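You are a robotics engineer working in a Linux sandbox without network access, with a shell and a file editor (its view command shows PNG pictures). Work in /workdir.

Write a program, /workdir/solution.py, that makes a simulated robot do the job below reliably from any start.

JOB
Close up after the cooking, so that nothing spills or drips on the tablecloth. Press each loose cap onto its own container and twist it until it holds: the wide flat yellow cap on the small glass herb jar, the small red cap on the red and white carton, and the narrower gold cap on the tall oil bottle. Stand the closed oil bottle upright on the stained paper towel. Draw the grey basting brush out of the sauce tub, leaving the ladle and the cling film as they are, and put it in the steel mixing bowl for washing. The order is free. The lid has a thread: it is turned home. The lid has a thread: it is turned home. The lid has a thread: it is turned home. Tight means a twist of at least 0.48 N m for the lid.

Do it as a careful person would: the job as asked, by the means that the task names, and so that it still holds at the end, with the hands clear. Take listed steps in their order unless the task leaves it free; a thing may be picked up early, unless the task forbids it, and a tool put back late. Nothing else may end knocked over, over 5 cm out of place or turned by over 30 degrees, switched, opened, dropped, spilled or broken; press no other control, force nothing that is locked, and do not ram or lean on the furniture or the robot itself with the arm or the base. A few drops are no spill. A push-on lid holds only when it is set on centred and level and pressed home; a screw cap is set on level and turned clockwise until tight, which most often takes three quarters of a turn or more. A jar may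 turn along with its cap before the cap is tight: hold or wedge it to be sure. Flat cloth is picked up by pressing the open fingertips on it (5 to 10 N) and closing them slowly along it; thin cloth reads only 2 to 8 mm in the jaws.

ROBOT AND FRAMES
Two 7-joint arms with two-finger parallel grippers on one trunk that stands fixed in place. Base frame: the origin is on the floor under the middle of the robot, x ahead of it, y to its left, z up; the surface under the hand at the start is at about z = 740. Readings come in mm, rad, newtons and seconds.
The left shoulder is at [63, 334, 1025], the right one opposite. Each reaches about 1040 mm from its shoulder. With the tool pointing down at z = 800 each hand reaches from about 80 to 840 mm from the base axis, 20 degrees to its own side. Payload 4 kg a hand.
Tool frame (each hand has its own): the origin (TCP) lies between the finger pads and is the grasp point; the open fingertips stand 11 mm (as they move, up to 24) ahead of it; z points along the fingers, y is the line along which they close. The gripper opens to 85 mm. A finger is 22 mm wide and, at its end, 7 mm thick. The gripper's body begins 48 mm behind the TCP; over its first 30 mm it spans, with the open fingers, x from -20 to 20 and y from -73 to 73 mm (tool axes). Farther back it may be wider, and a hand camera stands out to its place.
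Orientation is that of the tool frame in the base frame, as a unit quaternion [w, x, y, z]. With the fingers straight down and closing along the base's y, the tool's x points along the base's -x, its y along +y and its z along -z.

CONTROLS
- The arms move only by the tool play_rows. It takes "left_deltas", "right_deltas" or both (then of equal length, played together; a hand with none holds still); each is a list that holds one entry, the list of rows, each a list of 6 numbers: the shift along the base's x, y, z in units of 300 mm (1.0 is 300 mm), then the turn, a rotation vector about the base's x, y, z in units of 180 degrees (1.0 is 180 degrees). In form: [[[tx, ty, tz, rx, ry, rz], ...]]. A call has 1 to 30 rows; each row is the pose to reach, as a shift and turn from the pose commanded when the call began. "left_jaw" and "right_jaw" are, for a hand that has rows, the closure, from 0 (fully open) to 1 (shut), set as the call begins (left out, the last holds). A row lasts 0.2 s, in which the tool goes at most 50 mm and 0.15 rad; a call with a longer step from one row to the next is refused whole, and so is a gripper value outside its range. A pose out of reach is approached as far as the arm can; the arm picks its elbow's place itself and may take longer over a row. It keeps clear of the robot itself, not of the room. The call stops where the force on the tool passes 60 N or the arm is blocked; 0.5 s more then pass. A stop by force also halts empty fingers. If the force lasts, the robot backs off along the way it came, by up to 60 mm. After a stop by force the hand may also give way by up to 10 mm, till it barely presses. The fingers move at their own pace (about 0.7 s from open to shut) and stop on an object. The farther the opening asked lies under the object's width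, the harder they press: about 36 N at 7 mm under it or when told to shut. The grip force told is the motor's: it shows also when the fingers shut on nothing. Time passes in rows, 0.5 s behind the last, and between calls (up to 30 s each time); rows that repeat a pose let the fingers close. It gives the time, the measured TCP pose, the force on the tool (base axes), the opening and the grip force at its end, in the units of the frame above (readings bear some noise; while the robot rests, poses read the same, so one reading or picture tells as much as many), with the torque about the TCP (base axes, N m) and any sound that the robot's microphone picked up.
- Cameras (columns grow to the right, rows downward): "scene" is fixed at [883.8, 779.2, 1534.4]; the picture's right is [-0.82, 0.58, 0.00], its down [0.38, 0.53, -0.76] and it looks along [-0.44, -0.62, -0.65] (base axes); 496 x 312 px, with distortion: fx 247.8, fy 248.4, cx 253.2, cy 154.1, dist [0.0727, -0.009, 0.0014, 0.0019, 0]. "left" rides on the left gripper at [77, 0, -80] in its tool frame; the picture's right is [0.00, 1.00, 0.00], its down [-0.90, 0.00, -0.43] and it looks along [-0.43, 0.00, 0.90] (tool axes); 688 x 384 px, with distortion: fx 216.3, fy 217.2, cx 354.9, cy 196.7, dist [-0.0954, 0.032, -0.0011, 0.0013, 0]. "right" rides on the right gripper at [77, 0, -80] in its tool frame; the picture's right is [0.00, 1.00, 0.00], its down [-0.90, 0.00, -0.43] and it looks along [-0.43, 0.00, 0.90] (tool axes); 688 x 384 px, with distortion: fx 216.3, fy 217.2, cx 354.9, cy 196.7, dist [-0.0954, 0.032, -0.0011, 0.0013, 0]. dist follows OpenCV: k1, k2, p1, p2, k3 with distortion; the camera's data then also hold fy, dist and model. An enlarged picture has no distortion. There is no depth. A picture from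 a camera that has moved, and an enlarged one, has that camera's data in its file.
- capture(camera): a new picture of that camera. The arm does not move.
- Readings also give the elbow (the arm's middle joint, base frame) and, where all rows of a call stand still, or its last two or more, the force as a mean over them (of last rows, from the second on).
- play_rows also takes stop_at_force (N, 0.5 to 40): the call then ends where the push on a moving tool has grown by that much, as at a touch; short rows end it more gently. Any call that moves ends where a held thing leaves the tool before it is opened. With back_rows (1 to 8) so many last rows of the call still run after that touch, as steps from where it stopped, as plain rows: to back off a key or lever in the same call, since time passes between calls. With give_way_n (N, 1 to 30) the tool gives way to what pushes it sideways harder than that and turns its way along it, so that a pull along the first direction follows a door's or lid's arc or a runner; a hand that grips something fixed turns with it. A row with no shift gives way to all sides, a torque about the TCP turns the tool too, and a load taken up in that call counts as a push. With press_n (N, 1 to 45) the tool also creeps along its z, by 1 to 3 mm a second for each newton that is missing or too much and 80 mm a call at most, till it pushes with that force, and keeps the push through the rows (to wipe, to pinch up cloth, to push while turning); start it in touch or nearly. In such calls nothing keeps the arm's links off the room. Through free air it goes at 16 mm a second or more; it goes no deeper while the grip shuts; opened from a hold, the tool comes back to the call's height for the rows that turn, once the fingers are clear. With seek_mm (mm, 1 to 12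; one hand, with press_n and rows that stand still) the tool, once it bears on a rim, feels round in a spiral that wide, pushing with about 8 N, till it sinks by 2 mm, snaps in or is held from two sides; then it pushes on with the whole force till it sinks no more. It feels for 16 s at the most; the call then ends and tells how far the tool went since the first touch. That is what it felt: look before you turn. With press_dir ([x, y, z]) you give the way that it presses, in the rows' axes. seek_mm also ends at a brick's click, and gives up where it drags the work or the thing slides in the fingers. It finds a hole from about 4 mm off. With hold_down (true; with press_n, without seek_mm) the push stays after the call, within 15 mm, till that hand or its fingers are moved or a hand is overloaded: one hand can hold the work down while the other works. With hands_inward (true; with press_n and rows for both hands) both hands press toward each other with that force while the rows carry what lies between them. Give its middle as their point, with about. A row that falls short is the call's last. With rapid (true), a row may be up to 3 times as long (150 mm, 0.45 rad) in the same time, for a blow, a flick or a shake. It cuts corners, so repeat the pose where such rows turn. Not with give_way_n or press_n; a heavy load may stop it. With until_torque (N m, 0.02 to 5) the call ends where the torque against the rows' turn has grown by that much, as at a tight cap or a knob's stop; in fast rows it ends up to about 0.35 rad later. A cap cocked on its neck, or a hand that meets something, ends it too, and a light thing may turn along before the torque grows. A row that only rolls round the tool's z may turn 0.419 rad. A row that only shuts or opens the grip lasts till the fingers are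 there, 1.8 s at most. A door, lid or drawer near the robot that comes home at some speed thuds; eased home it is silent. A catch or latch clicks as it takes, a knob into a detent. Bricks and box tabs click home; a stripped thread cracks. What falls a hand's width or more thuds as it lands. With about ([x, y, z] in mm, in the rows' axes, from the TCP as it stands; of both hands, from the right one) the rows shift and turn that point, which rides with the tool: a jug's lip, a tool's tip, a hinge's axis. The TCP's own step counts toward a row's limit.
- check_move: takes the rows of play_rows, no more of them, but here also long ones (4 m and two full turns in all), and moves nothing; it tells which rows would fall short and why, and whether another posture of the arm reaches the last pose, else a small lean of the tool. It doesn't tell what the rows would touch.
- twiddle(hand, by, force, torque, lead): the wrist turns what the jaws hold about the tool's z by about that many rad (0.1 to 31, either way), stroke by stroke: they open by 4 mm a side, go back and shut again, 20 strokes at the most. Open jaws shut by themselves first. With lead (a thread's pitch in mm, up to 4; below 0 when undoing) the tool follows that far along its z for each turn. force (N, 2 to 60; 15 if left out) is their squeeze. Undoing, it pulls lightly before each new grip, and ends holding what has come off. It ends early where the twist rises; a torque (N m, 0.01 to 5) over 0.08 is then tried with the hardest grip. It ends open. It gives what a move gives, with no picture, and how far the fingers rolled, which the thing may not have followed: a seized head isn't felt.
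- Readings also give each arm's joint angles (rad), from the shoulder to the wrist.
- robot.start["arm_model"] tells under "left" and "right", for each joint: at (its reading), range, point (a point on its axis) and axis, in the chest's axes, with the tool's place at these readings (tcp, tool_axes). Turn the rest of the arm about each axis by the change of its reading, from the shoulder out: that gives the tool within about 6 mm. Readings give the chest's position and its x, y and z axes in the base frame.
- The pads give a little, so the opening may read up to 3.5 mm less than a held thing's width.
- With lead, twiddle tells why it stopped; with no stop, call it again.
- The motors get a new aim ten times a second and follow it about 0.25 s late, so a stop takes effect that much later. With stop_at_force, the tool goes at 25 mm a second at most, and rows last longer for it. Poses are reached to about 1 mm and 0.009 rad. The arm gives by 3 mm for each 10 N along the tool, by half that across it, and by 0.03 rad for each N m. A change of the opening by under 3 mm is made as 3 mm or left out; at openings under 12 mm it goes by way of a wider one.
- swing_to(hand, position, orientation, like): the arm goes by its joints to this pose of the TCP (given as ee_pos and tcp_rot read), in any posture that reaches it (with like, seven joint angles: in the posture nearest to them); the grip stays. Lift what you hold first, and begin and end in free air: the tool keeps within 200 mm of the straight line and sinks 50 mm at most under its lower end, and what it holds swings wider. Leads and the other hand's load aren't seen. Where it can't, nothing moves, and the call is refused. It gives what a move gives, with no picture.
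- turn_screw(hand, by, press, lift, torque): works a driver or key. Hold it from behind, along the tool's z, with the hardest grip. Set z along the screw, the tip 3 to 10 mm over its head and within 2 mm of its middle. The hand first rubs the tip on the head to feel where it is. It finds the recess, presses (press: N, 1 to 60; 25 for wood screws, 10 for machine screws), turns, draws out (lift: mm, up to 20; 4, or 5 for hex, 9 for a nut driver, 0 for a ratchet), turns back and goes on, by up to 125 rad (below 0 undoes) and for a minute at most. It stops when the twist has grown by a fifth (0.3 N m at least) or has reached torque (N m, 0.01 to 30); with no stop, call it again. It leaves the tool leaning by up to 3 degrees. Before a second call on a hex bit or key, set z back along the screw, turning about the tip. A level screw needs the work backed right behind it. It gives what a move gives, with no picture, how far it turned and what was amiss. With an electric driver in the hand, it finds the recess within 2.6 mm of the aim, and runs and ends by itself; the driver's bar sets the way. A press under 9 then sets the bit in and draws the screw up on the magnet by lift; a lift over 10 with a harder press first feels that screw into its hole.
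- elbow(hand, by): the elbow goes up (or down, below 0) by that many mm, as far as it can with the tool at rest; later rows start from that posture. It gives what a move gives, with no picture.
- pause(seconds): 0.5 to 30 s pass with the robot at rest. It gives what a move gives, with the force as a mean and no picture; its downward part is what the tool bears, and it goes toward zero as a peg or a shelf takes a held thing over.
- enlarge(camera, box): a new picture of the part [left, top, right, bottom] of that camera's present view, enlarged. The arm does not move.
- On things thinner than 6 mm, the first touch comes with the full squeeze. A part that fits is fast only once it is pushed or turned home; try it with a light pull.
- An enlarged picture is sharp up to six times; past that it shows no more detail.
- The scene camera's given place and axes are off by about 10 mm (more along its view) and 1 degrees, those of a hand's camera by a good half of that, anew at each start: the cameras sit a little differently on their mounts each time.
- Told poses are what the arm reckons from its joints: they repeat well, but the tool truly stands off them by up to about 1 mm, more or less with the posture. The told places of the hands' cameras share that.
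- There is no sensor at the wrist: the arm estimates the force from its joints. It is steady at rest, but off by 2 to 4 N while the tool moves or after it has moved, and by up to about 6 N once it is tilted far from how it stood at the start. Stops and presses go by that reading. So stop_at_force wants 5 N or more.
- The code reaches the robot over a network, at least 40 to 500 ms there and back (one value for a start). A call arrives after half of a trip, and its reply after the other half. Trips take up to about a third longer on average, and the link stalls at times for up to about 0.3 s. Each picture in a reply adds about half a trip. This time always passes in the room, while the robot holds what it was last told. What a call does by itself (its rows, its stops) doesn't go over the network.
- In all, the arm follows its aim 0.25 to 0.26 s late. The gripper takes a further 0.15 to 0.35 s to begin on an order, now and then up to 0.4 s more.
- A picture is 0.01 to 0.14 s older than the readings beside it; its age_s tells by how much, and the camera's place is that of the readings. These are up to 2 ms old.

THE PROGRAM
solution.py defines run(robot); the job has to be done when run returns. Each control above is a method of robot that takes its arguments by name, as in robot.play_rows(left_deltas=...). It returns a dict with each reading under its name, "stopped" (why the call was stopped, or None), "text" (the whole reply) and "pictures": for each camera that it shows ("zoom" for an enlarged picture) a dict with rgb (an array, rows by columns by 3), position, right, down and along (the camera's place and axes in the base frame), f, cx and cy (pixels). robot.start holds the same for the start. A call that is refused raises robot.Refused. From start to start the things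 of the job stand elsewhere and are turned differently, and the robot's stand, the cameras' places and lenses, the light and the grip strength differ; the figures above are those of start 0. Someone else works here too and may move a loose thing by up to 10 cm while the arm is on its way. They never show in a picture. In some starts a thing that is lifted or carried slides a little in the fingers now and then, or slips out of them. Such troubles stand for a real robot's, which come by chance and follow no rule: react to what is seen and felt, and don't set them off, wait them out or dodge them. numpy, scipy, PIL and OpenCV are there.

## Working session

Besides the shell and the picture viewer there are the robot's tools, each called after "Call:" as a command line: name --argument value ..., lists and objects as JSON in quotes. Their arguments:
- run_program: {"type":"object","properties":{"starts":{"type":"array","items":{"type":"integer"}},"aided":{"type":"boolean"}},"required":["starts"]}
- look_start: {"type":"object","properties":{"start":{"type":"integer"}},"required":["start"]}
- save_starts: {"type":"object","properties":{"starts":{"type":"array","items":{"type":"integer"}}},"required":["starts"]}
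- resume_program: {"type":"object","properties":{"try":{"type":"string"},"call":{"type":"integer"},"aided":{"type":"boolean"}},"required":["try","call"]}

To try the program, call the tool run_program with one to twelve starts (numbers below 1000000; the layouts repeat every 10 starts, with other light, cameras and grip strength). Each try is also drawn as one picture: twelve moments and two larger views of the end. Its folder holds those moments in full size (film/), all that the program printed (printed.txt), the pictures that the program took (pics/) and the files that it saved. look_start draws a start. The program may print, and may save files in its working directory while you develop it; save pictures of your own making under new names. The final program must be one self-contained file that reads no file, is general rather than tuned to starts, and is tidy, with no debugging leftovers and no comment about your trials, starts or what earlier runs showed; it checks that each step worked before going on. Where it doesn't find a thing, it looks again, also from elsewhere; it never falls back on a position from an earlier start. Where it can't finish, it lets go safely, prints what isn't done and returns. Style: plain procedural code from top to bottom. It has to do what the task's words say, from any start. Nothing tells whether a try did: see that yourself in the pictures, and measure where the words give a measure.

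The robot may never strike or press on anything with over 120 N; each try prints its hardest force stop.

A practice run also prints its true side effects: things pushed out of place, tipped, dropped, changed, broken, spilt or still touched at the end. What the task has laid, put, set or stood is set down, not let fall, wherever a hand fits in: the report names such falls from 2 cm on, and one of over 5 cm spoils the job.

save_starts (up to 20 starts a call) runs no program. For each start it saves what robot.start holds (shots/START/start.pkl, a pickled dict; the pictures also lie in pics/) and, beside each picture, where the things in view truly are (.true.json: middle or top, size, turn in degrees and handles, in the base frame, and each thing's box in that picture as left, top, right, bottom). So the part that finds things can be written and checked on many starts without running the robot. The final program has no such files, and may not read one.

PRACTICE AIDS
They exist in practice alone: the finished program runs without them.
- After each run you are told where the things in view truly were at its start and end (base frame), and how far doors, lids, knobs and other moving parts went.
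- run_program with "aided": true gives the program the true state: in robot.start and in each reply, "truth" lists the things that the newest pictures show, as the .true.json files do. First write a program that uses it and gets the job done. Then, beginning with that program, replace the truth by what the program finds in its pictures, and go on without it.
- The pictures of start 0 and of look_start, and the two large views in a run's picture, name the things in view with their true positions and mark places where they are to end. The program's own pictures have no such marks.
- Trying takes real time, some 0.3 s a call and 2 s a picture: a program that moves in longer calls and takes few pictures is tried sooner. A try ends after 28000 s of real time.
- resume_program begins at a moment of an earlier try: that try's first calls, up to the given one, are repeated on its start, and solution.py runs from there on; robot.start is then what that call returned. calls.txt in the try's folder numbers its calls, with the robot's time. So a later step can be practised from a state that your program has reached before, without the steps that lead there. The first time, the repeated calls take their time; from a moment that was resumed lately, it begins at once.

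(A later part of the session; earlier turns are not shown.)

```bash
cd /workdir; mkdir -p v; python3 -c "
import pickle,cv2,numpy as np
for grp,rng in enumerate([range(0,4),range(4,8),range(8,12)]):
    rows=[]
    for s in rng:
        st=pickle.load(open(f'shots/{s}/start.pkl','rb'))
        P=st.get('pictures',st)
        rows.append(np.hstack([P['right']['rgb'],P['left']['rgb']]))
    cv2.imwrite(f'v/g{grp}.png',np.vstack(rows)[:,:,::-1])
"
```

```text
(no output)
```

View /workdir/v/g0.png

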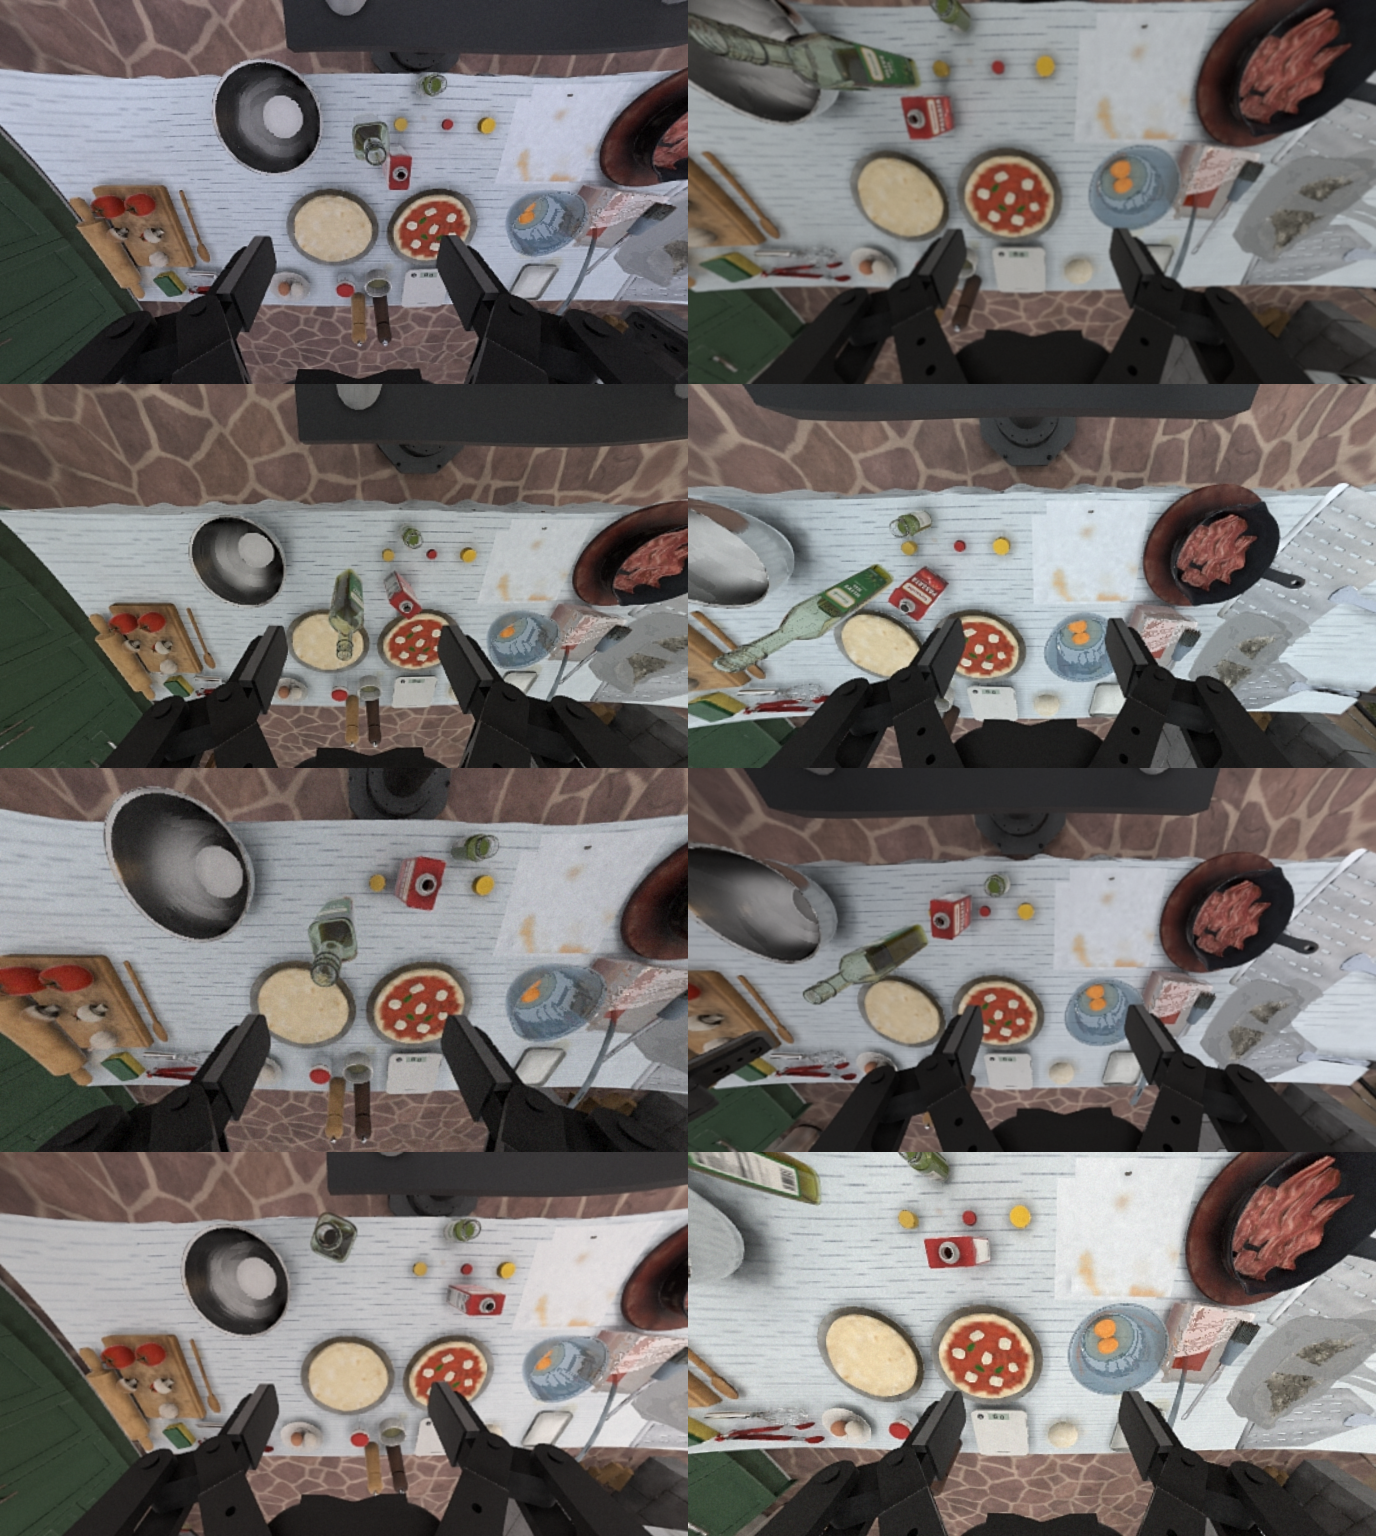

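View /workdir/v/g1.png

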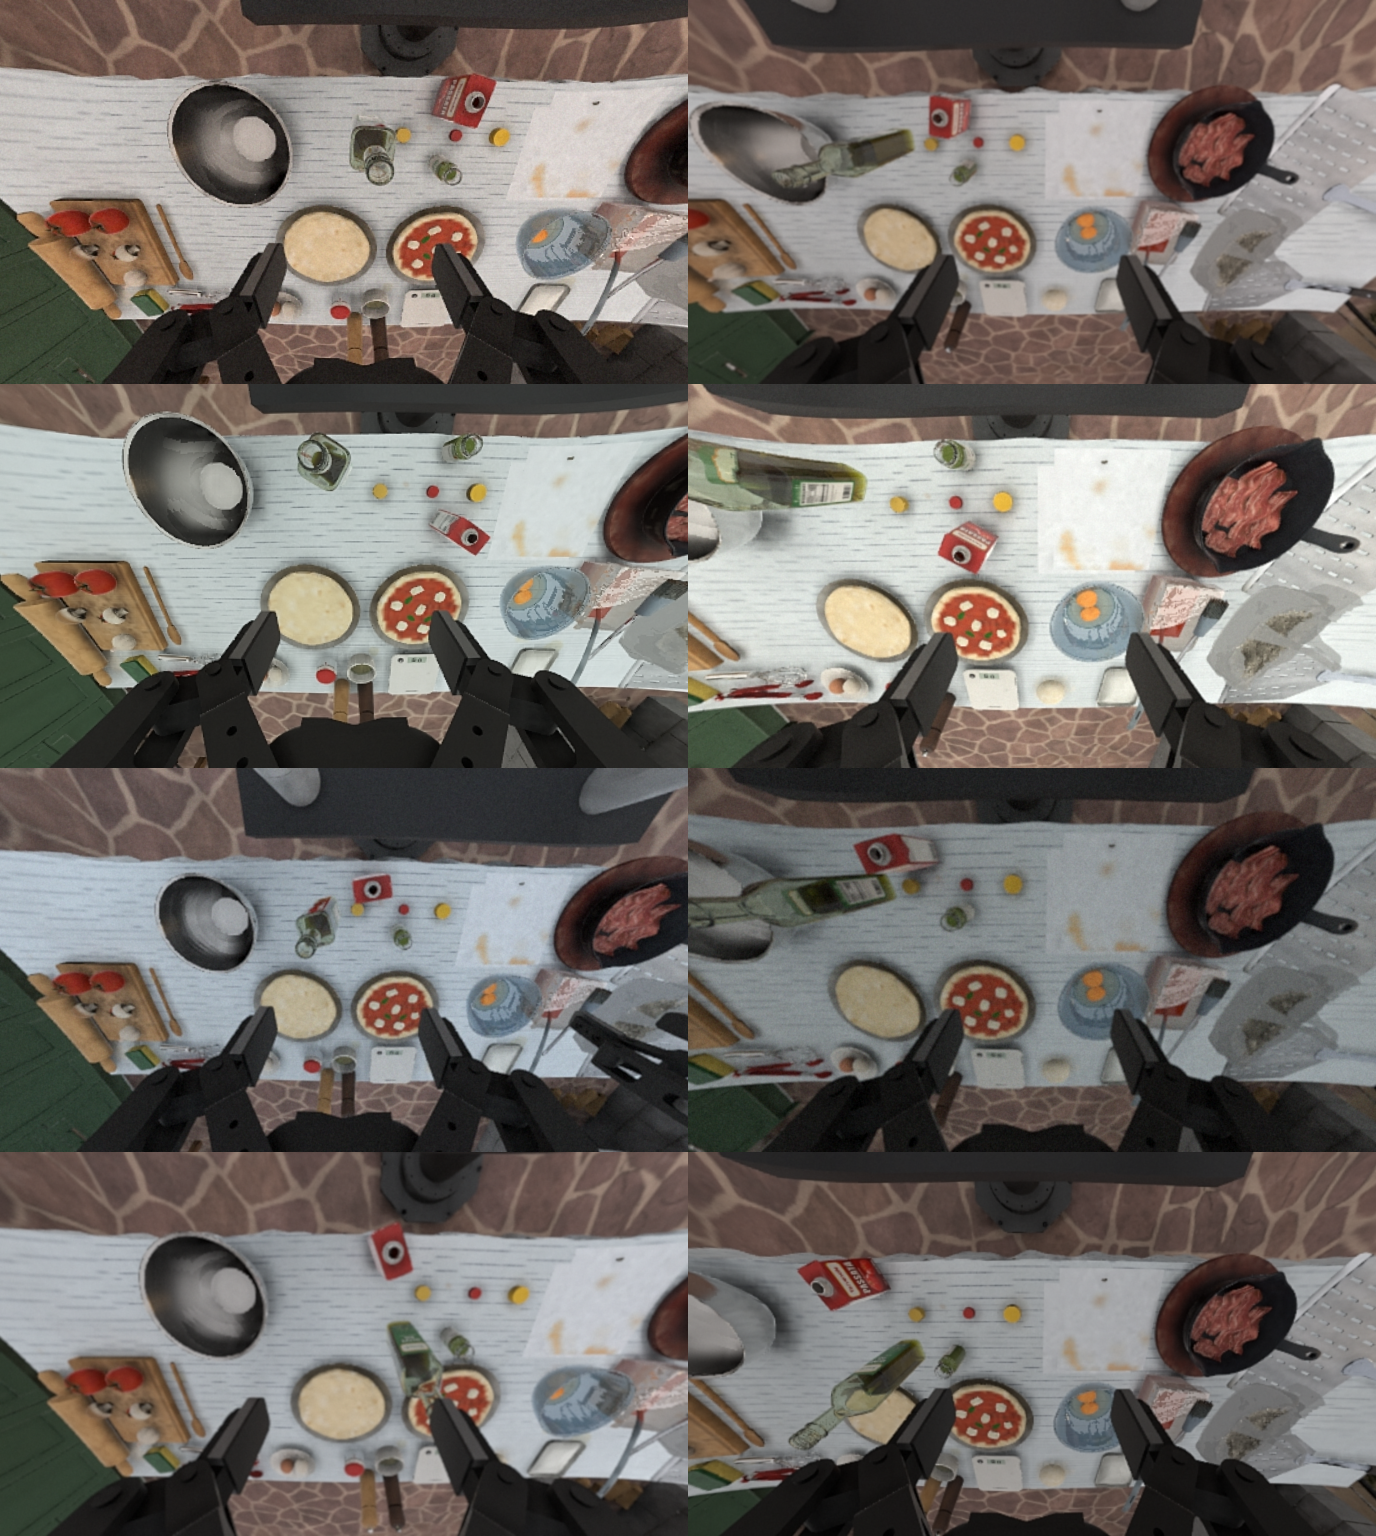

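View /workdir/v/g2.png

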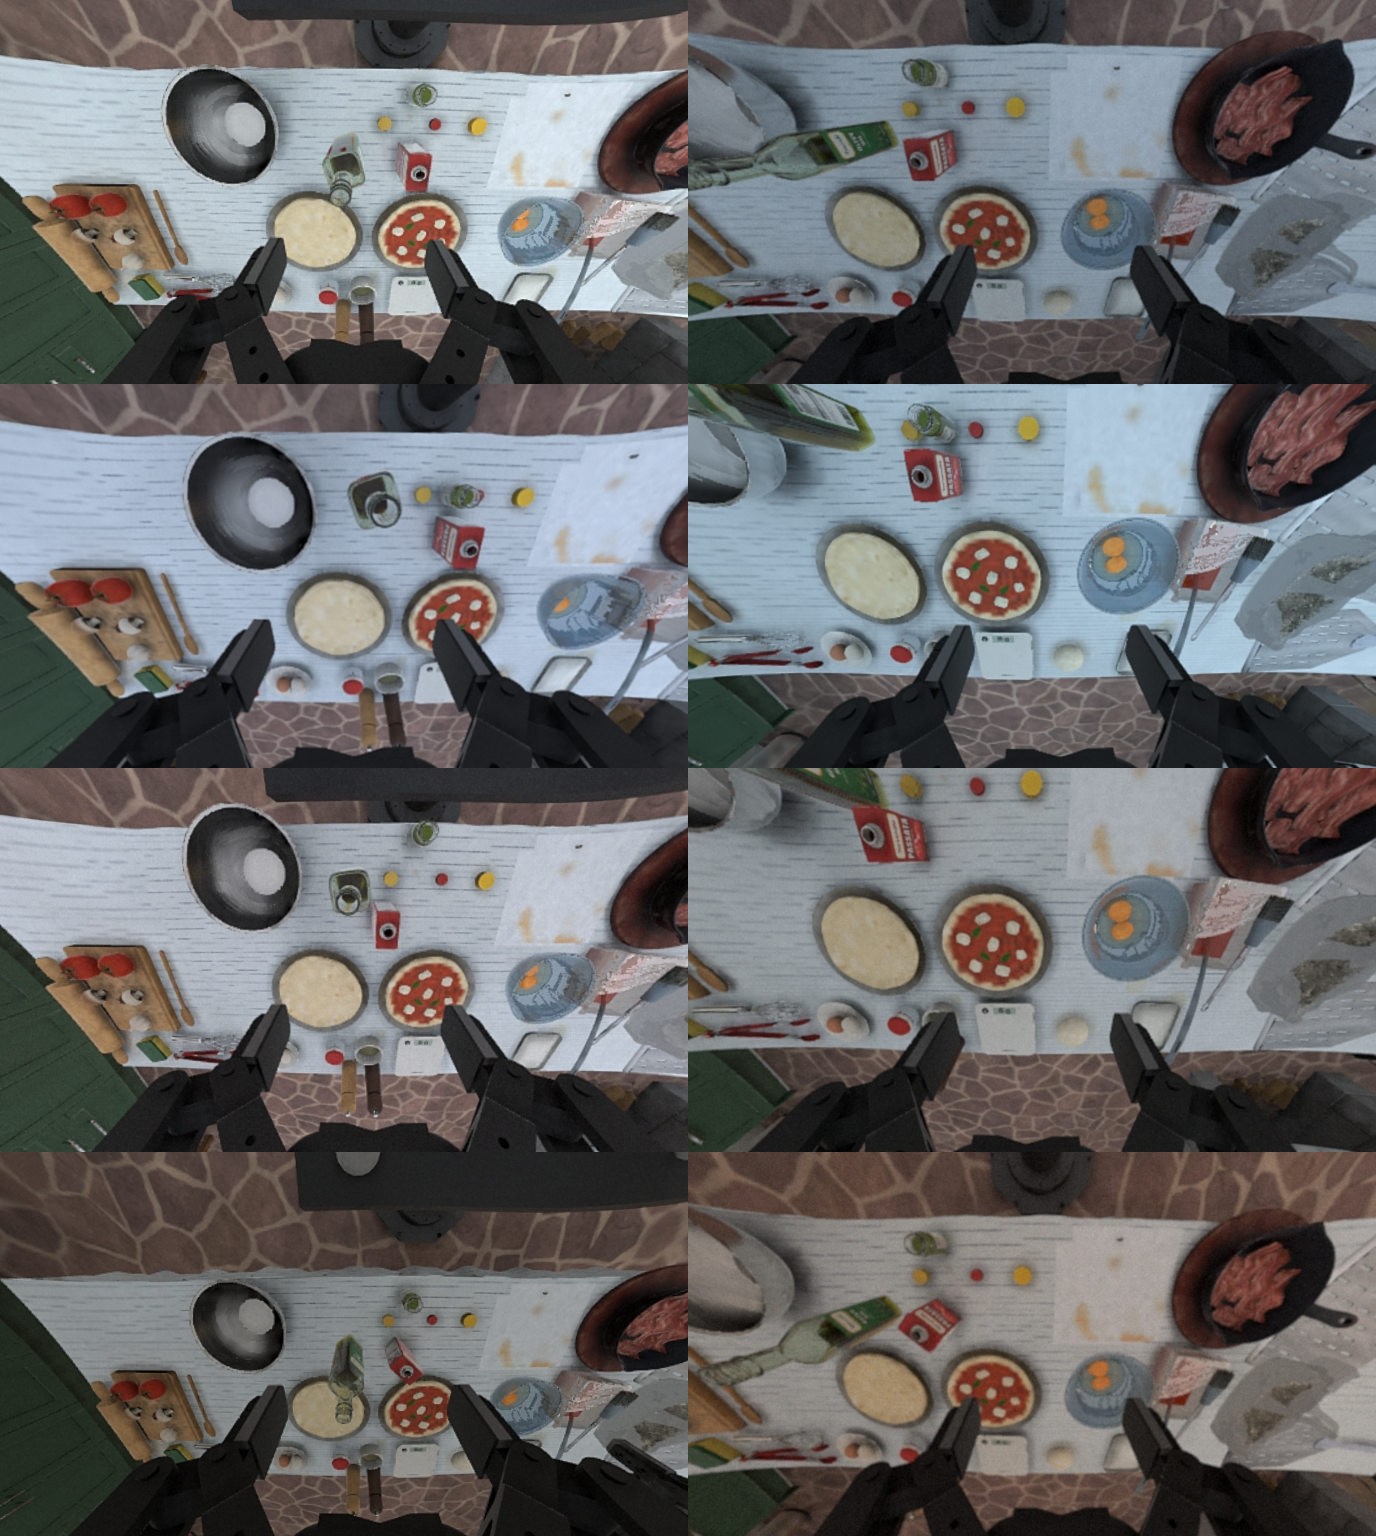

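```bash
cd /workdir; cat > lib.py <<'E'
import numpy as np, cv2, pickle, math
from scipy.spatial.transform import Rotation as Rot
DOWN=np.array([[-1.,0,0],[0,1,0],[0,0,-1]])
def q2R(q): return Rot.from_quat([q[1],q[2],q[3],q[0]]).as_matrix()
def R2q(R):
    q=Rot.from_matrix(R).as_quat(); return [float(q[3]),float(q[0]),float(q[1]),float(q[2])]
def Rz(a): return Rot.from_rotvec([0,0,a]).as_matrix()
def Ry(a): return Rot.from_rotvec([0,a,0]).as_matrix()
def Rx(a): return Rot.from_rotvec([a,0,0]).as_matrix()
S={}
def init(robot):
    S['r']=robot; S['last']=robot.start
def pose(h):
    l=S['last']; return np.array(l[h+'_ee_pos'],float), q2R(l[h+'_tcp_rot'])
def call(name,**k):
    r=getattr(S['r'],name)(**k)
    if 'left_ee_pos' in r: S['last']=r
    return r
def rows_to(h,p,R,step=45,rstep=0.14,n=None):
    p0,R0=pose(h); d=np.array(p,float)-p0; w=Rot.from_matrix(R@R0.T).as_rotvec()
    if n is None: n=max(1,int(np.ceil(max(np.linalg.norm(d)/step,np.linalg.norm(w)/rstep))))
    return [list(d*(i/n)/300)+list(w*(i/n)/np.pi) for i in range(1,n+1)]
def move(h,p,R=None,step=45,rstep=0.14,jaw=None,**k):
    if R is None: R=pose(h)[1]
    while True:
        rows=rows_to(h,p,R,step,rstep)
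        a={h+'_deltas':[[[float(x) for x in r] for r in rows[:30]]]}
        if jaw is not None: a[h+'_jaw']=jaw
        r=call('play_rows',**a,**k)
        if len(rows)<=30 or r['stopped']: return r
def jaw(h,j,n=1,**k):
    return call('play_rows',**{h+'_deltas':[[[0]*6]*n],h+'_jaw':j},**k)
def snap(c,name=None):
    r=S['r'].capture(camera=c); p=r['pictures'][c]
    if name: pickle.dump(p,open(name+'.pkl','wb'))
    return p
def zoom(c,box,name=None):
    r=S['r'].enlarge(camera=c,box=[int(b) for b in box]); p=r['pictures']['zoom']
    if name: pickle.dump(p,open(name+'.pkl','wb'))
    return p
def project(p,X):
    d=np.asarray(X,float)-p['position']; z=d@p['along']; x=d@p['right']/z; y=d@p['down']/z
    if p.get('dist') is not None:
        k1,k2,p1,p2,k3=p['dist']; r2=x*x+y*y; g=1+k1*r2+k2*r2*r2+k3*r2**3
        x,y=x*g+2*p1*x*y+p2*(r2+2*x*x), y*g+p1*(r2+2*y*y)+2*p2*x*y
    return np.stack([p['cx']+p['f']*x,p['cy']+p.get('fy',p['f'])*y],-1)
def zoom_at(c,p,X,w=120,name=None):
    u,v=project(p,X); h=w*384/688
    return zoom(c,[u-w/2,v-h/2,u+w/2,v+h/2],name)
E
cat > mk.sh <<'E'
#!/bin/bash
cat lib.py "$@" > solution.py
E
chmod +x mk.sh
cat > e1.py <<'E'
def run(robot):
    init(robot)
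    T={t['name']:t for t in robot.start['truth']} if isinstance(robot.start['truth'],list) else robot.start['truth']
    print(robot.start['truth'])
    r=move('left',[560,430,1050],DOWN); print(r['text']); print(r.keys(), r['pictures'].keys())
    p=snap('left'); z=zoom_at('left',p,[620,430,830],260); print({k:(v if k!='rgb' else v.shape) for k,v in z.items()})
    r=move('left',[660,440,960],DOWN)
    p=snap('left'); z=zoom_at('left',p,[620,430,830],400)
    r=move('left',[600,250,950],Rx(0.6)@Rz(np.pi/2)@DOWN); print(r['text'])
    p=snap('left'); z=zoom_at('left',p,[620,430,830],400)
    r=move('left',[600,250,1050],DOWN)
    r=move('left',[340,20,950],DOWN)
    p=snap('left'); 
    for X in [[330,20,750],[330,-80,745],[330,-200,750],[244,-149,800],[419,-215,820]]:
        zoom_at('left',p,X,115 if X[2]<760 else 200)
    p=snap('right'); zoom_at('right',p,[337,-285,1028],115)
    p=snap('scene'); zoom_at('scene',p,[620,430,830],115); zoom_at('scene',p,[337,-200,870],115)
E
./mk.sh e1.py
```

```text
(no output)
```

Call:
run_program --starts '[0]' --aided true

```text
start 0: the program ran to its end; ended at 15 s after 22 calls; force stops 0; side effects: none; picture: runs/002_start0/film.png
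truly, at the start (base frame, mm): spice jar middle [244.0, -149.0, 790.0], turned -22.0 degrees; passata carton middle [419.0, -215.0, 806.0], turned 0.0 degrees; olive oil bottle middle [337.0, -285.0, 884.0], turned -173.0 degrees; stained paper towel middle [358.0, 238.0, 741.0], its own corners [[233.0, 123.0, 740.0], [483.0, 125.0, 741.0], [482.0, 353.0, 740.0], [230.0, 351.0, 740.0]], 100% lying open; basting brush middle [639.0, 443.0, 837.0], turned -11.0 degrees; steel mixing bowl middle [313.0, -490.0, 795.0], turned 4.0 degrees; lid middle [330.0, 20.0, 749.0], turned 0.0 degrees; piece of mozzarella middle [594.0, -25.0, 754.0], turned 167.0 degrees; piece of mozzarella middle [573.0, -91.0, 754.0], turned 114.0 degrees
truly, at the end (base frame, mm): spice jar middle [244.0, -149.0, 790.0], turned -22.0 degrees; passata carton middle [419.0, -215.0, 806.0], turned 0.0 degrees; olive oil bottle middle [337.0, -285.0, 884.0], turned -173.0 degrees; stained paper towel middle [358.0, 238.0, 741.0], its own corners [[233.0, 123.0, 740.0], [483.0, 125.0, 741.0], [482.0, 353.0, 740.0], [230.0, 351.0, 740.0]], 100% lying open; basting brush middle [639.0, 443.0, 837.0], turned -11.0 degrees; steel mixing bowl middle [313.0, -490.0, 795.0], turned 4.0 degrees; lid middle [330.0, 20.0, 749.0], turned 0.0 degrees; lid middle [330.0, -80.0, 745.0], turned 0.0 degrees; clean paper towel middle [378.0, 205.0, 740.0], its own corners [[264.0, 90.0, 740.0], [492.0, 90.0, 740.0], [492.0, 320.0, 740.0], [264.0, 320.0, 740.0]], 100% lying open; lid middle [330.0, -200.0, 750.0], turned 0.0 degrees; burnt crumb middle [256.0, 220.0, 743.0], turned 95.0 degrees; piece of mozzarella middle [594.0, -25.0, 754.0], turned 167.0 degrees; piece of mozzarella middle [573.0, -91.0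, 754.0], turned 114.0 degrees; egg yolk middle [557.0, 210.0, 749.0]; basil leaf middle [604.0, -109.0, 752.0], turned 140.0 degrees; glass bowl middle [583.0, 221.0, 783.0], turned 0.0 degrees
e': [594.0, -25.0, 754.0], 'size': [31.0, 28.0, 6.0], 'yaw': 167.0, 'tilt': 0, 'foot_top_z': [751.0, 757.0]}, {'name': 'piece of mozzarella', 'centre': [573.0, -91.0, 754.0], 'size': [35.0, 21.0, 5.0], 'yaw': 114.0, 'tilt': 0, 'foot_top_z': [751.0, 756.0]}]
time_s: 2.6
left_ee_pos: [560.2, 429.9, 1050.5]
left_tcp_rot: [0.001, 0.002, 1.0, -0.002]
left_wrist_force: [0.6, -0.3, 0.1]
left_torque: [-0.01, 0.26, 0.04]
left_width: 85.1
left_grip_force: 0.0
left_joint angles: [-0.585, 0.586, -0.73, 1.178, 0.375, 1.506, 3.065]
left_elbow: [246.9, 463.0, 1376.8]
right_ee_pos: [337.4, -312.3, 1222.0]
right_tcp_rot: [0.0, 0.0, 1.0, 0.001]
right_wrist_force: [-0.6, 0.3, 0.7]
right_torque: [-0.02, -0.17, -0.02]
right_width: 85.1
right_grip_force: 0.1
right_joint angles: [1.826, -0.435, 1.051, 1.374, 0.405, 1.963, 2.485]
right_elbow: [111.8, -493.9, 1408.9]
left joints allow a turn about the tool's z of: [0.349, -6.283]
chest position: [0.1, -0.1, 1024.9]
chest axes: [[1.0, 0.0001, 0.0], [-0.0001, 1.0, 0.0001], [0.0, -0.0001, 1.0]]
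dict_keys(['stopped', 'text', 'time_s', 'left_ee_pos', 'left_tcp_rot', 'left_wrist_force', 'left_torque', 'left_width', 'left_grip_force', 'left_joint angles', 'left_elbow', 'right_ee_pos', 'right_tcp_rot', 'right_wrist_force', 'right_torque', 'right_width', 'right_grip_force', 'right_joint angles', 'right_elbow', "left joints allow a turn about the tool's z of", 'chest position', 'chest axes', 'truth', 'pictures']) dict_keys([])
{'position': array([ 483.4,  430.4, 1129.2]), 'right': array([-1.e-04,  1.e+00, -0.e+00]), 'down': array([9.034e-01, 1.000e-04, 4.289e-01]), 'along': array([ 4.289e-01,  1.000e-04, -9.034e-01]), 'f': 548.2, 'cx': 347.4, 'cy': 199.0, 'age_s': 0.028, 'rgb': (382, 688, 3)}
time_s: 7.7
left_ee_pos: [599.7, 250.4, 949.9]
left_tcp_rot: [-0.21, 0.677, -0.674, -0.208]
left_wrist_force: [-0.6, -0.3, 1.7]
left_torque: [-0.1, 0.17, 0.04]
left_width: 85.1
left_grip_force: 0.0
left_joint angles: [0.393, 0.806, -0.098, 1.131, 0.6, 1.524, 0.969]
left_elbow: [342.1, 219.0, 1315.9]
right_ee_pos: [337.3, -312.1, 1222.1]
right_tcp_rot: [0.0, 0.0, 1.0, 0.0]
right_wrist_force: [0.5, 1.4, 1.6]
right_torque: [-0.12, 0.1, -0.06]
right_width: 85.1
right_grip_force: 0.0
right_joint angles: [1.826, -0.433, 1.051, 1.374, 0.405, 1.963, 2.485]
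right_elbow: [111.8, -493.9, 1408.9]
left joints allow a turn about the tool's z of: [2.269, -5.061]
chest position: [0.1, 0.0, 1024.9]
chest axes: [[1.0, -0.0001, 0.0], [0.0001, 1.0, 0.0], [0.0, 0.0, 1.0]]
```

```bash
cd /workdir; ls -R runs/002_start0; cat runs/002_start0/calls.txt | cut -c1-200 | head -30
cat > mont.py <<'E'
import sys,cv2,numpy as np
out=sys.argv[1]; cols=int(sys.argv[2]); sc=float(sys.argv[3]); fs=sys.argv[4:]
ims=[cv2.imread(f) for f in fs]
H=max(i.shape[0] for i in ims); W=max(i.shape[1] for i in ims)
rows=(len(ims)+cols-1)//cols
M=np.zeros((rows*H,cols*W,3),np.uint8)
for k,i in enumerate(ims):
    i=i.copy()
    cv2.putText(i,fs[k].split('/')[-1][:-4],(3,14),0,0.5,(255,0,255),1)
    M[k//cols*H:k//cols*H+i.shape[0],k%cols*W:k%cols*W+i.shape[1]]=i
if sc!=1: M=cv2.resize(M,None,fx=sc,fy=sc,interpolation=cv2.INTER_AREA)
cv2.imwrite(out,M)
E
F=($(ls runs/002_start0/pics/*.png | grep -v 000_)); python3 mont.py v/a.png 2 1 ${F[@]:0:6}; python3 mont.py v/b.png 2 1 ${F[@]:6:6} ${F[13]} ${F[15]}
```

```text
runs/002_start0:
calls.txt
film
film.png
pics
printed.txt
solution.py

runs/002_start0/film:
00_0s.png
01_0s.png
02_8s.png
03_8s.png
04_8s.png
05_13s.png
06_13s.png
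07_15s.png
08_15s.png
09_15s.png
10_15s.png
11_15s.png

runs/002_start0/pics:
000_left.json
000_left.png
000_right.json
000_right.png
000_scene.json
000_scene.png
002_left.json
002_left.png
003_zoom.json
003_zoom.png
005_left.json
005_left.png
006_zoom.json
006_zoom.png
009_left.json
009_left.png
010_zoom.json
010_zoom.png
014_left.json
014_left.png
015_zoom.json
015_zoom.png
016_zoom.json
016_zoom.png
017_zoom.json
017_zoom.png
018_zoom.json
018_zoom.png
019_zoom.json
019_zoom.png
020_right.json
020_right.png
021_zoom.json
021_zoom.png
022_scene.json
022_scene.png
023_zoom.json
023_zoom.png
024_zoom.json
024_zoom.png
1 2.6 s play_rows
2 2.8 s capture
3 2.9 s enlarge
4 4.4 s play_rows
5 4.5 s capture
6 4.7 s enlarge
7 7.7 s play_rows
8 7.8 s capture
9 8.0 s enlarge
10 11.1 s play_rows
11 13.5 s play_rows
12 13.6 s capture
13 13.8 s enlarge
14 13.9 s enlarge
15 14.1 s enlarge
16 14.2 s enlarge
17 14.4 s enlarge
18 14.5 s capture
19 14.7 s enlarge
20 14.9 s capture
21 15.0 s enlarge
22 15.2 s enlarge
```

View /workdir/v/a.png

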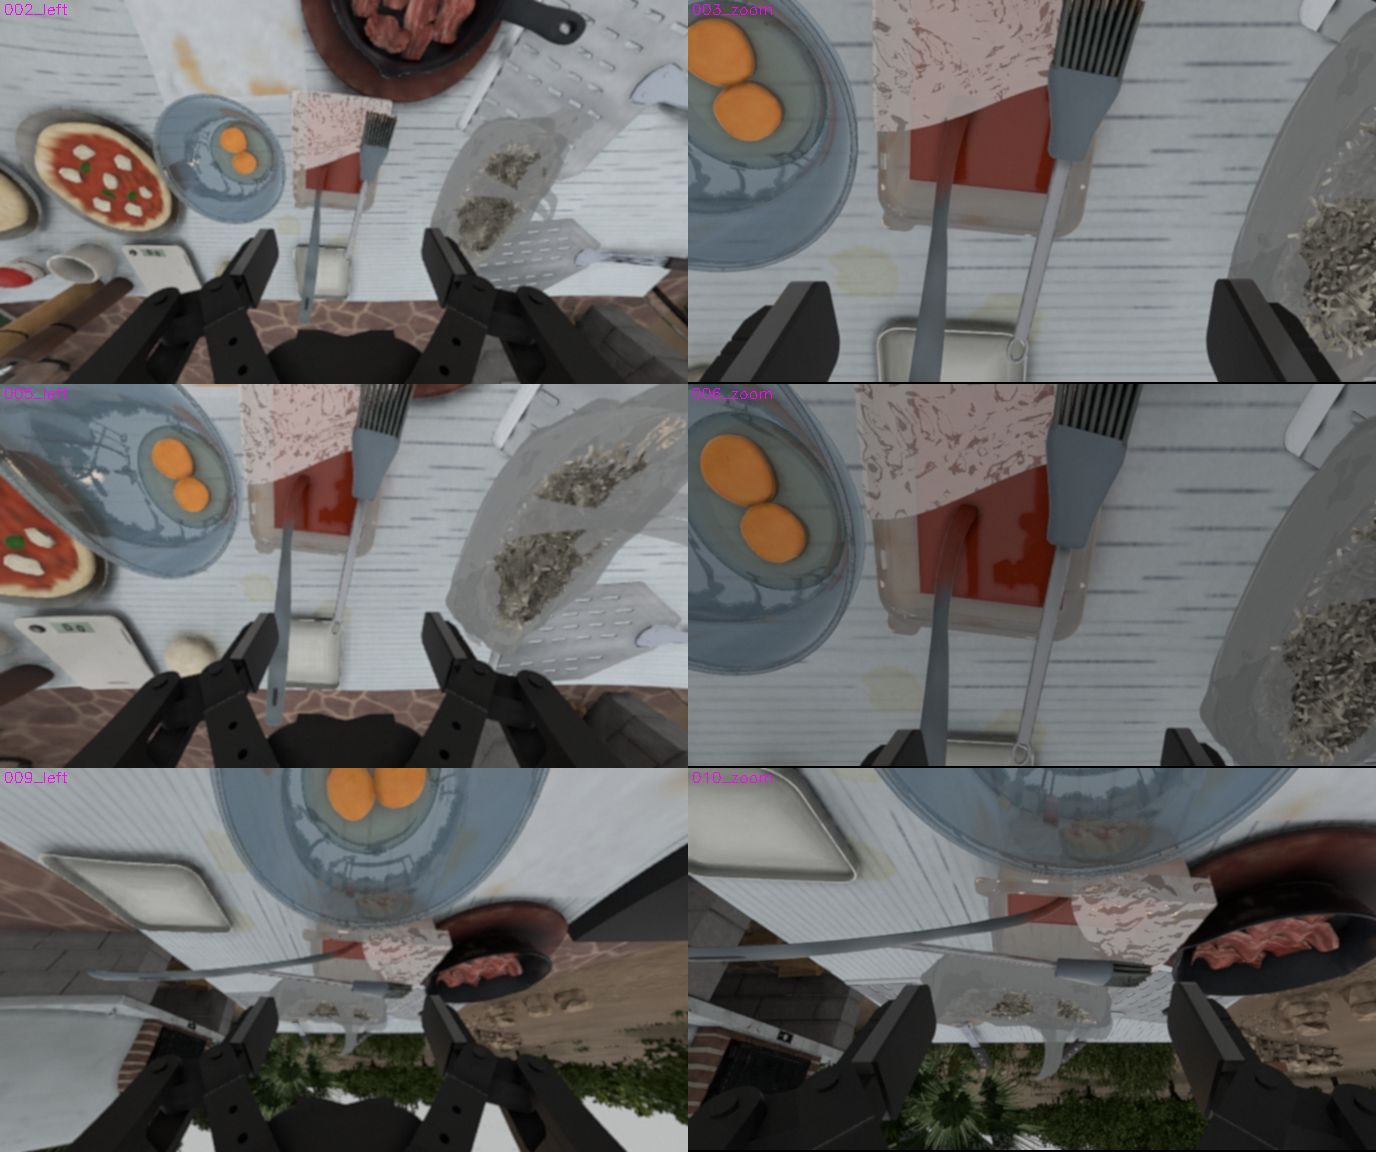

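View /workdir/v/b.png

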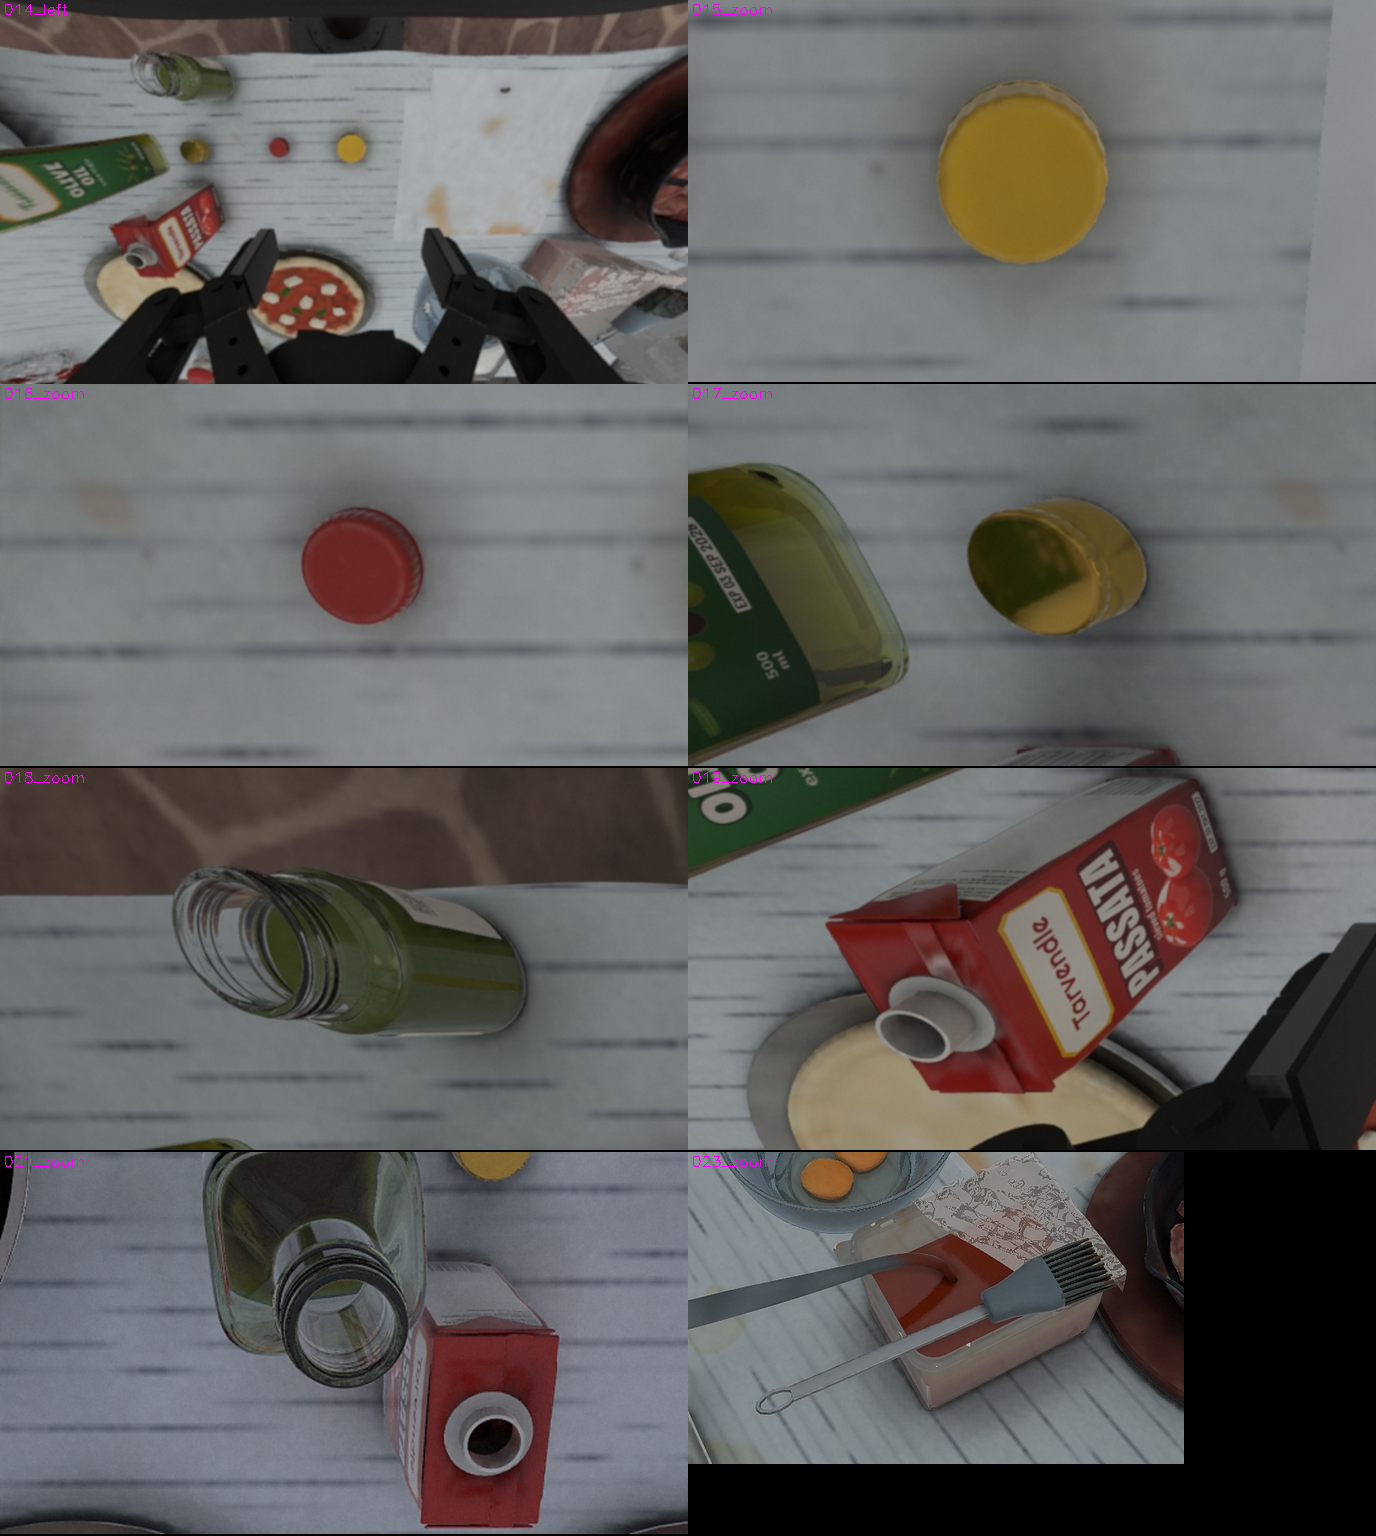

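```bash
cd /workdir; cat > e2.py <<'E'
def side(az,tilt,camup=True):
    z=np.array([np.cos(az)*np.cos(tilt),np.sin(az)*np.cos(tilt),-np.sin(tilt)])
    y=np.array([-np.sin(az),np.cos(az),0.]); x=np.cross(y,z)
    if (x[2]>0)!=camup: x,y=-x,-y
    return np.stack([x,y,z],1)
def run(robot):
    init(robot)
    move('right',[420,-420,1200],DOWN)
    move('left',[480,120,1050],DOWN)
    R=side(np.pi/2,0.0)
    r=call('swing_to',hand='right',position=[480,-250,1120],orientation=R2q(R)); print(r['text'])
    for k,(yaw,j) in enumerate([(0,0),(np.pi/2,0),(np.pi/2,0.55),(np.pi/2,1.0)]):
        r=move('left',[480,120,1050],Rz(yaw)@DOWN,jaw=j); r=jaw('left',j,4)
        p=snap('right'); zoom_at('right',p,[480,120,1150],430,f'g{k}'); pickle.dump((pose('left'),r['left_width']),open(f'gp{k}.pkl','wb'))
        print(j,r['left_width'])
    for j in [0.9,0.8,0.7,0.6,0.5,0.4,0.3,0.2,0.1,0]:
        r=jaw('left',j); print(j,r['left_width'],r['time_s'])
E
./mk.sh e2.py
```

```text
(no output)
```

Call:
run_program --starts '[0]'

```text
start 0: the program ran to its end; ended at 33 s after 29 calls; force stops 0; side effects: none; picture: runs/003_start0/film.png
truly, at the start (base frame, mm): spice jar middle [244.0, -149.0, 790.0], turned -22.0 degrees; passata carton middle [419.0, -215.0, 806.0], turned 0.0 degrees; olive oil bottle middle [337.0, -285.0, 884.0], turned -173.0 degrees; stained paper towel middle [358.0, 238.0, 741.0], its own corners [[233.0, 123.0, 740.0], [483.0, 125.0, 741.0], [482.0, 353.0, 740.0], [230.0, 351.0, 740.0]], 100% lying open; basting brush middle [639.0, 443.0, 837.0], turned -11.0 degrees; steel mixing bowl middle [313.0, -490.0, 795.0], turned 4.0 degrees; lid middle [330.0, 20.0, 749.0], turned 0.0 degrees; piece of mozzarella middle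 [594.0, -25.0, 754.0], turned 167.0 degrees; piece of mozzarella middle [573.0, -91.0, 754.0], turned 114.0 degrees
truly, at the end (base frame, mm): spice jar middle [244.0, -149.0, 790.0], turned -22.0 degrees; passata carton middle [419.0, -215.0, 806.0], turned 0.0 degrees; olive oil bottle middle [337.0, -285.0, 884.0], turned -173.0 degrees; stained paper towel middle [358.0, 238.0, 741.0], its own corners [[233.0, 123.0, 740.0], [483.0, 125.0, 741.0], [482.0, 353.0, 740.0], [230.0, 351.0, 740.0]], 100% lying open; basting brush middle [639.0, 443.0, 837.0], turned -11.0 degrees; steel mixing bowl middle [313.0, -490.0, 795.0], turned 4.0 degrees; glass bowl middle [583.0, 221.0, 783.0], turned 0.0 degrees; egg yolk middle [557.0, 210.0, 749.0]; clean paper towel middle [378.0, 205.0, 740.0], its own corners [[264.0, 90.0, 740.0], [492.0, 90.0, 740.0], [492.0, 320.0, 740.0], [264.0, 320.0, 740.0]], 100% lying open; egg yolk middle [599.0, 222.0, 749.0]; lid middle [330.0, 20.0, 749.0], turned 0.0 degrees; piece of mozzarella middle [594.0, -25.0, 754.0], turned 167.0 degrees; cling film middle [537.0, 411.0, 817.0], turned -7.0 degrees; piece of mozzarella middle [659.0, -9.0, 754.0], turned 3.0 degrees; piece of mozzarella middle [573.0, -91.0, 754.0], turned 114.0 degrees; piece of mozzarella middle [634.0, -73.0, 754.0], turned 160.0 degrees
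time_s: 7.0
left_ee_pos: [479.9, 119.7, 1050.5]
left_tcp_rot: [0.0, 0.001, 1.0, 0.0]
left_wrist_force: [-0.5, -0.1, -0.2]
left_torque: [-0.01, -0.02, -0.11]
left_width: 85.1
left_grip_force: 0.0
left_joint angles: [0.365, 0.396, -0.148, 1.351, 0.059, 1.398, 2.63]
left_elbow: [213.0, 277.0, 1412.9]
right_ee_pos: [479.7, -249.8, 1119.5]
right_tcp_rot: [0.501, -0.5, -0.499, -0.5]
right_wrist_force: [-0.4, -1.1, 4.1]
right_torque: [-0.49, -0.2, -0.3]
right_width: 85.1
right_grip_force: 0.1
right_joint angles: [1.915, -1.175, 1.778, 1.745, -0.485, 1.155, 1.85]
right_elbow: [203.0, -689.1, 1192.9]
chest position: [0.1, 0.0, 1024.9]
chest axes: [[1.0, 0.0, 0.0], [0.0, 1.0, 0.0], [0.0, 0.0, 1.0]]
0 85.1
0 85.1
0.55 38.1
1.0 0.0
0.9 7.9 21.8
0.8 16.7 23.0
0.7 26.0 24.2
0.6 34.1 25.4
0.5 42.9 26.6
0.4 50.8 27.8
0.3 60.1 29.0
0.2 68.0 30.3
0.1 76.8 31.3
0 84.7 32.6
```

```bash
cd /workdir; ls runs/003_start0; cat > t.py <<'E'
from lib import *
ims=[]
for k in range(4):
    p=pickle.load(open(f'runs/003_start0/g{k}.pkl','rb')); (P,R),w=pickle.load(open(f'runs/003_start0/gp{k}.pkl','rb'))
    # rectify on plane y=120
    s=2.0
    xs=np.arange(-130,130,1/s); zs=np.arange(330,-40,-1/s)
    X,Z=np.meshgrid(xs,zs); W=np.stack([P[0]+X,P[1]+0*X,P[2]+Z],-1)
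    uv=project(p,W).astype(np.float32)
    im=cv2.remap(p['rgb'],uv[...,0],uv[...,1],cv2.INTER_LINEAR)[:,:,::-1]
    im=(255*(im/255.)**0.5).astype(np.uint8).copy()
    for x in range(-120,130,20):
        cv2.line(im,(int((x+130)*s),0),(int((x+130)*s),im.shape[0]),(0,200,255) if x else (0,0,255),1); cv2.putText(im,str(x),(int((x+130)*s),10),0,0.35,(255,0,255),1)
    for z in range(-20,330,20):
        cv2.line(im,(0,int((330-z)*s)),(im.shape[1],int((330-z)*s)),(0,200,255) if z else (0,0,255),1); cv2.putText(im,str(z),(0,int((330-z)*s)),0,0.35,(255,0,255),1)
    ims.append(im)
cv2.imwrite('v/a.png',np.hstack(ims[:3]))
E
python3 t.py
```

```text
calls.txt
film
film.png
g0.pkl
g1.pkl
g2.pkl
g3.pkl
gp0.pkl
gp1.pkl
gp2.pkl
gp3.pkl
pics
printed.txt
solution.py
```

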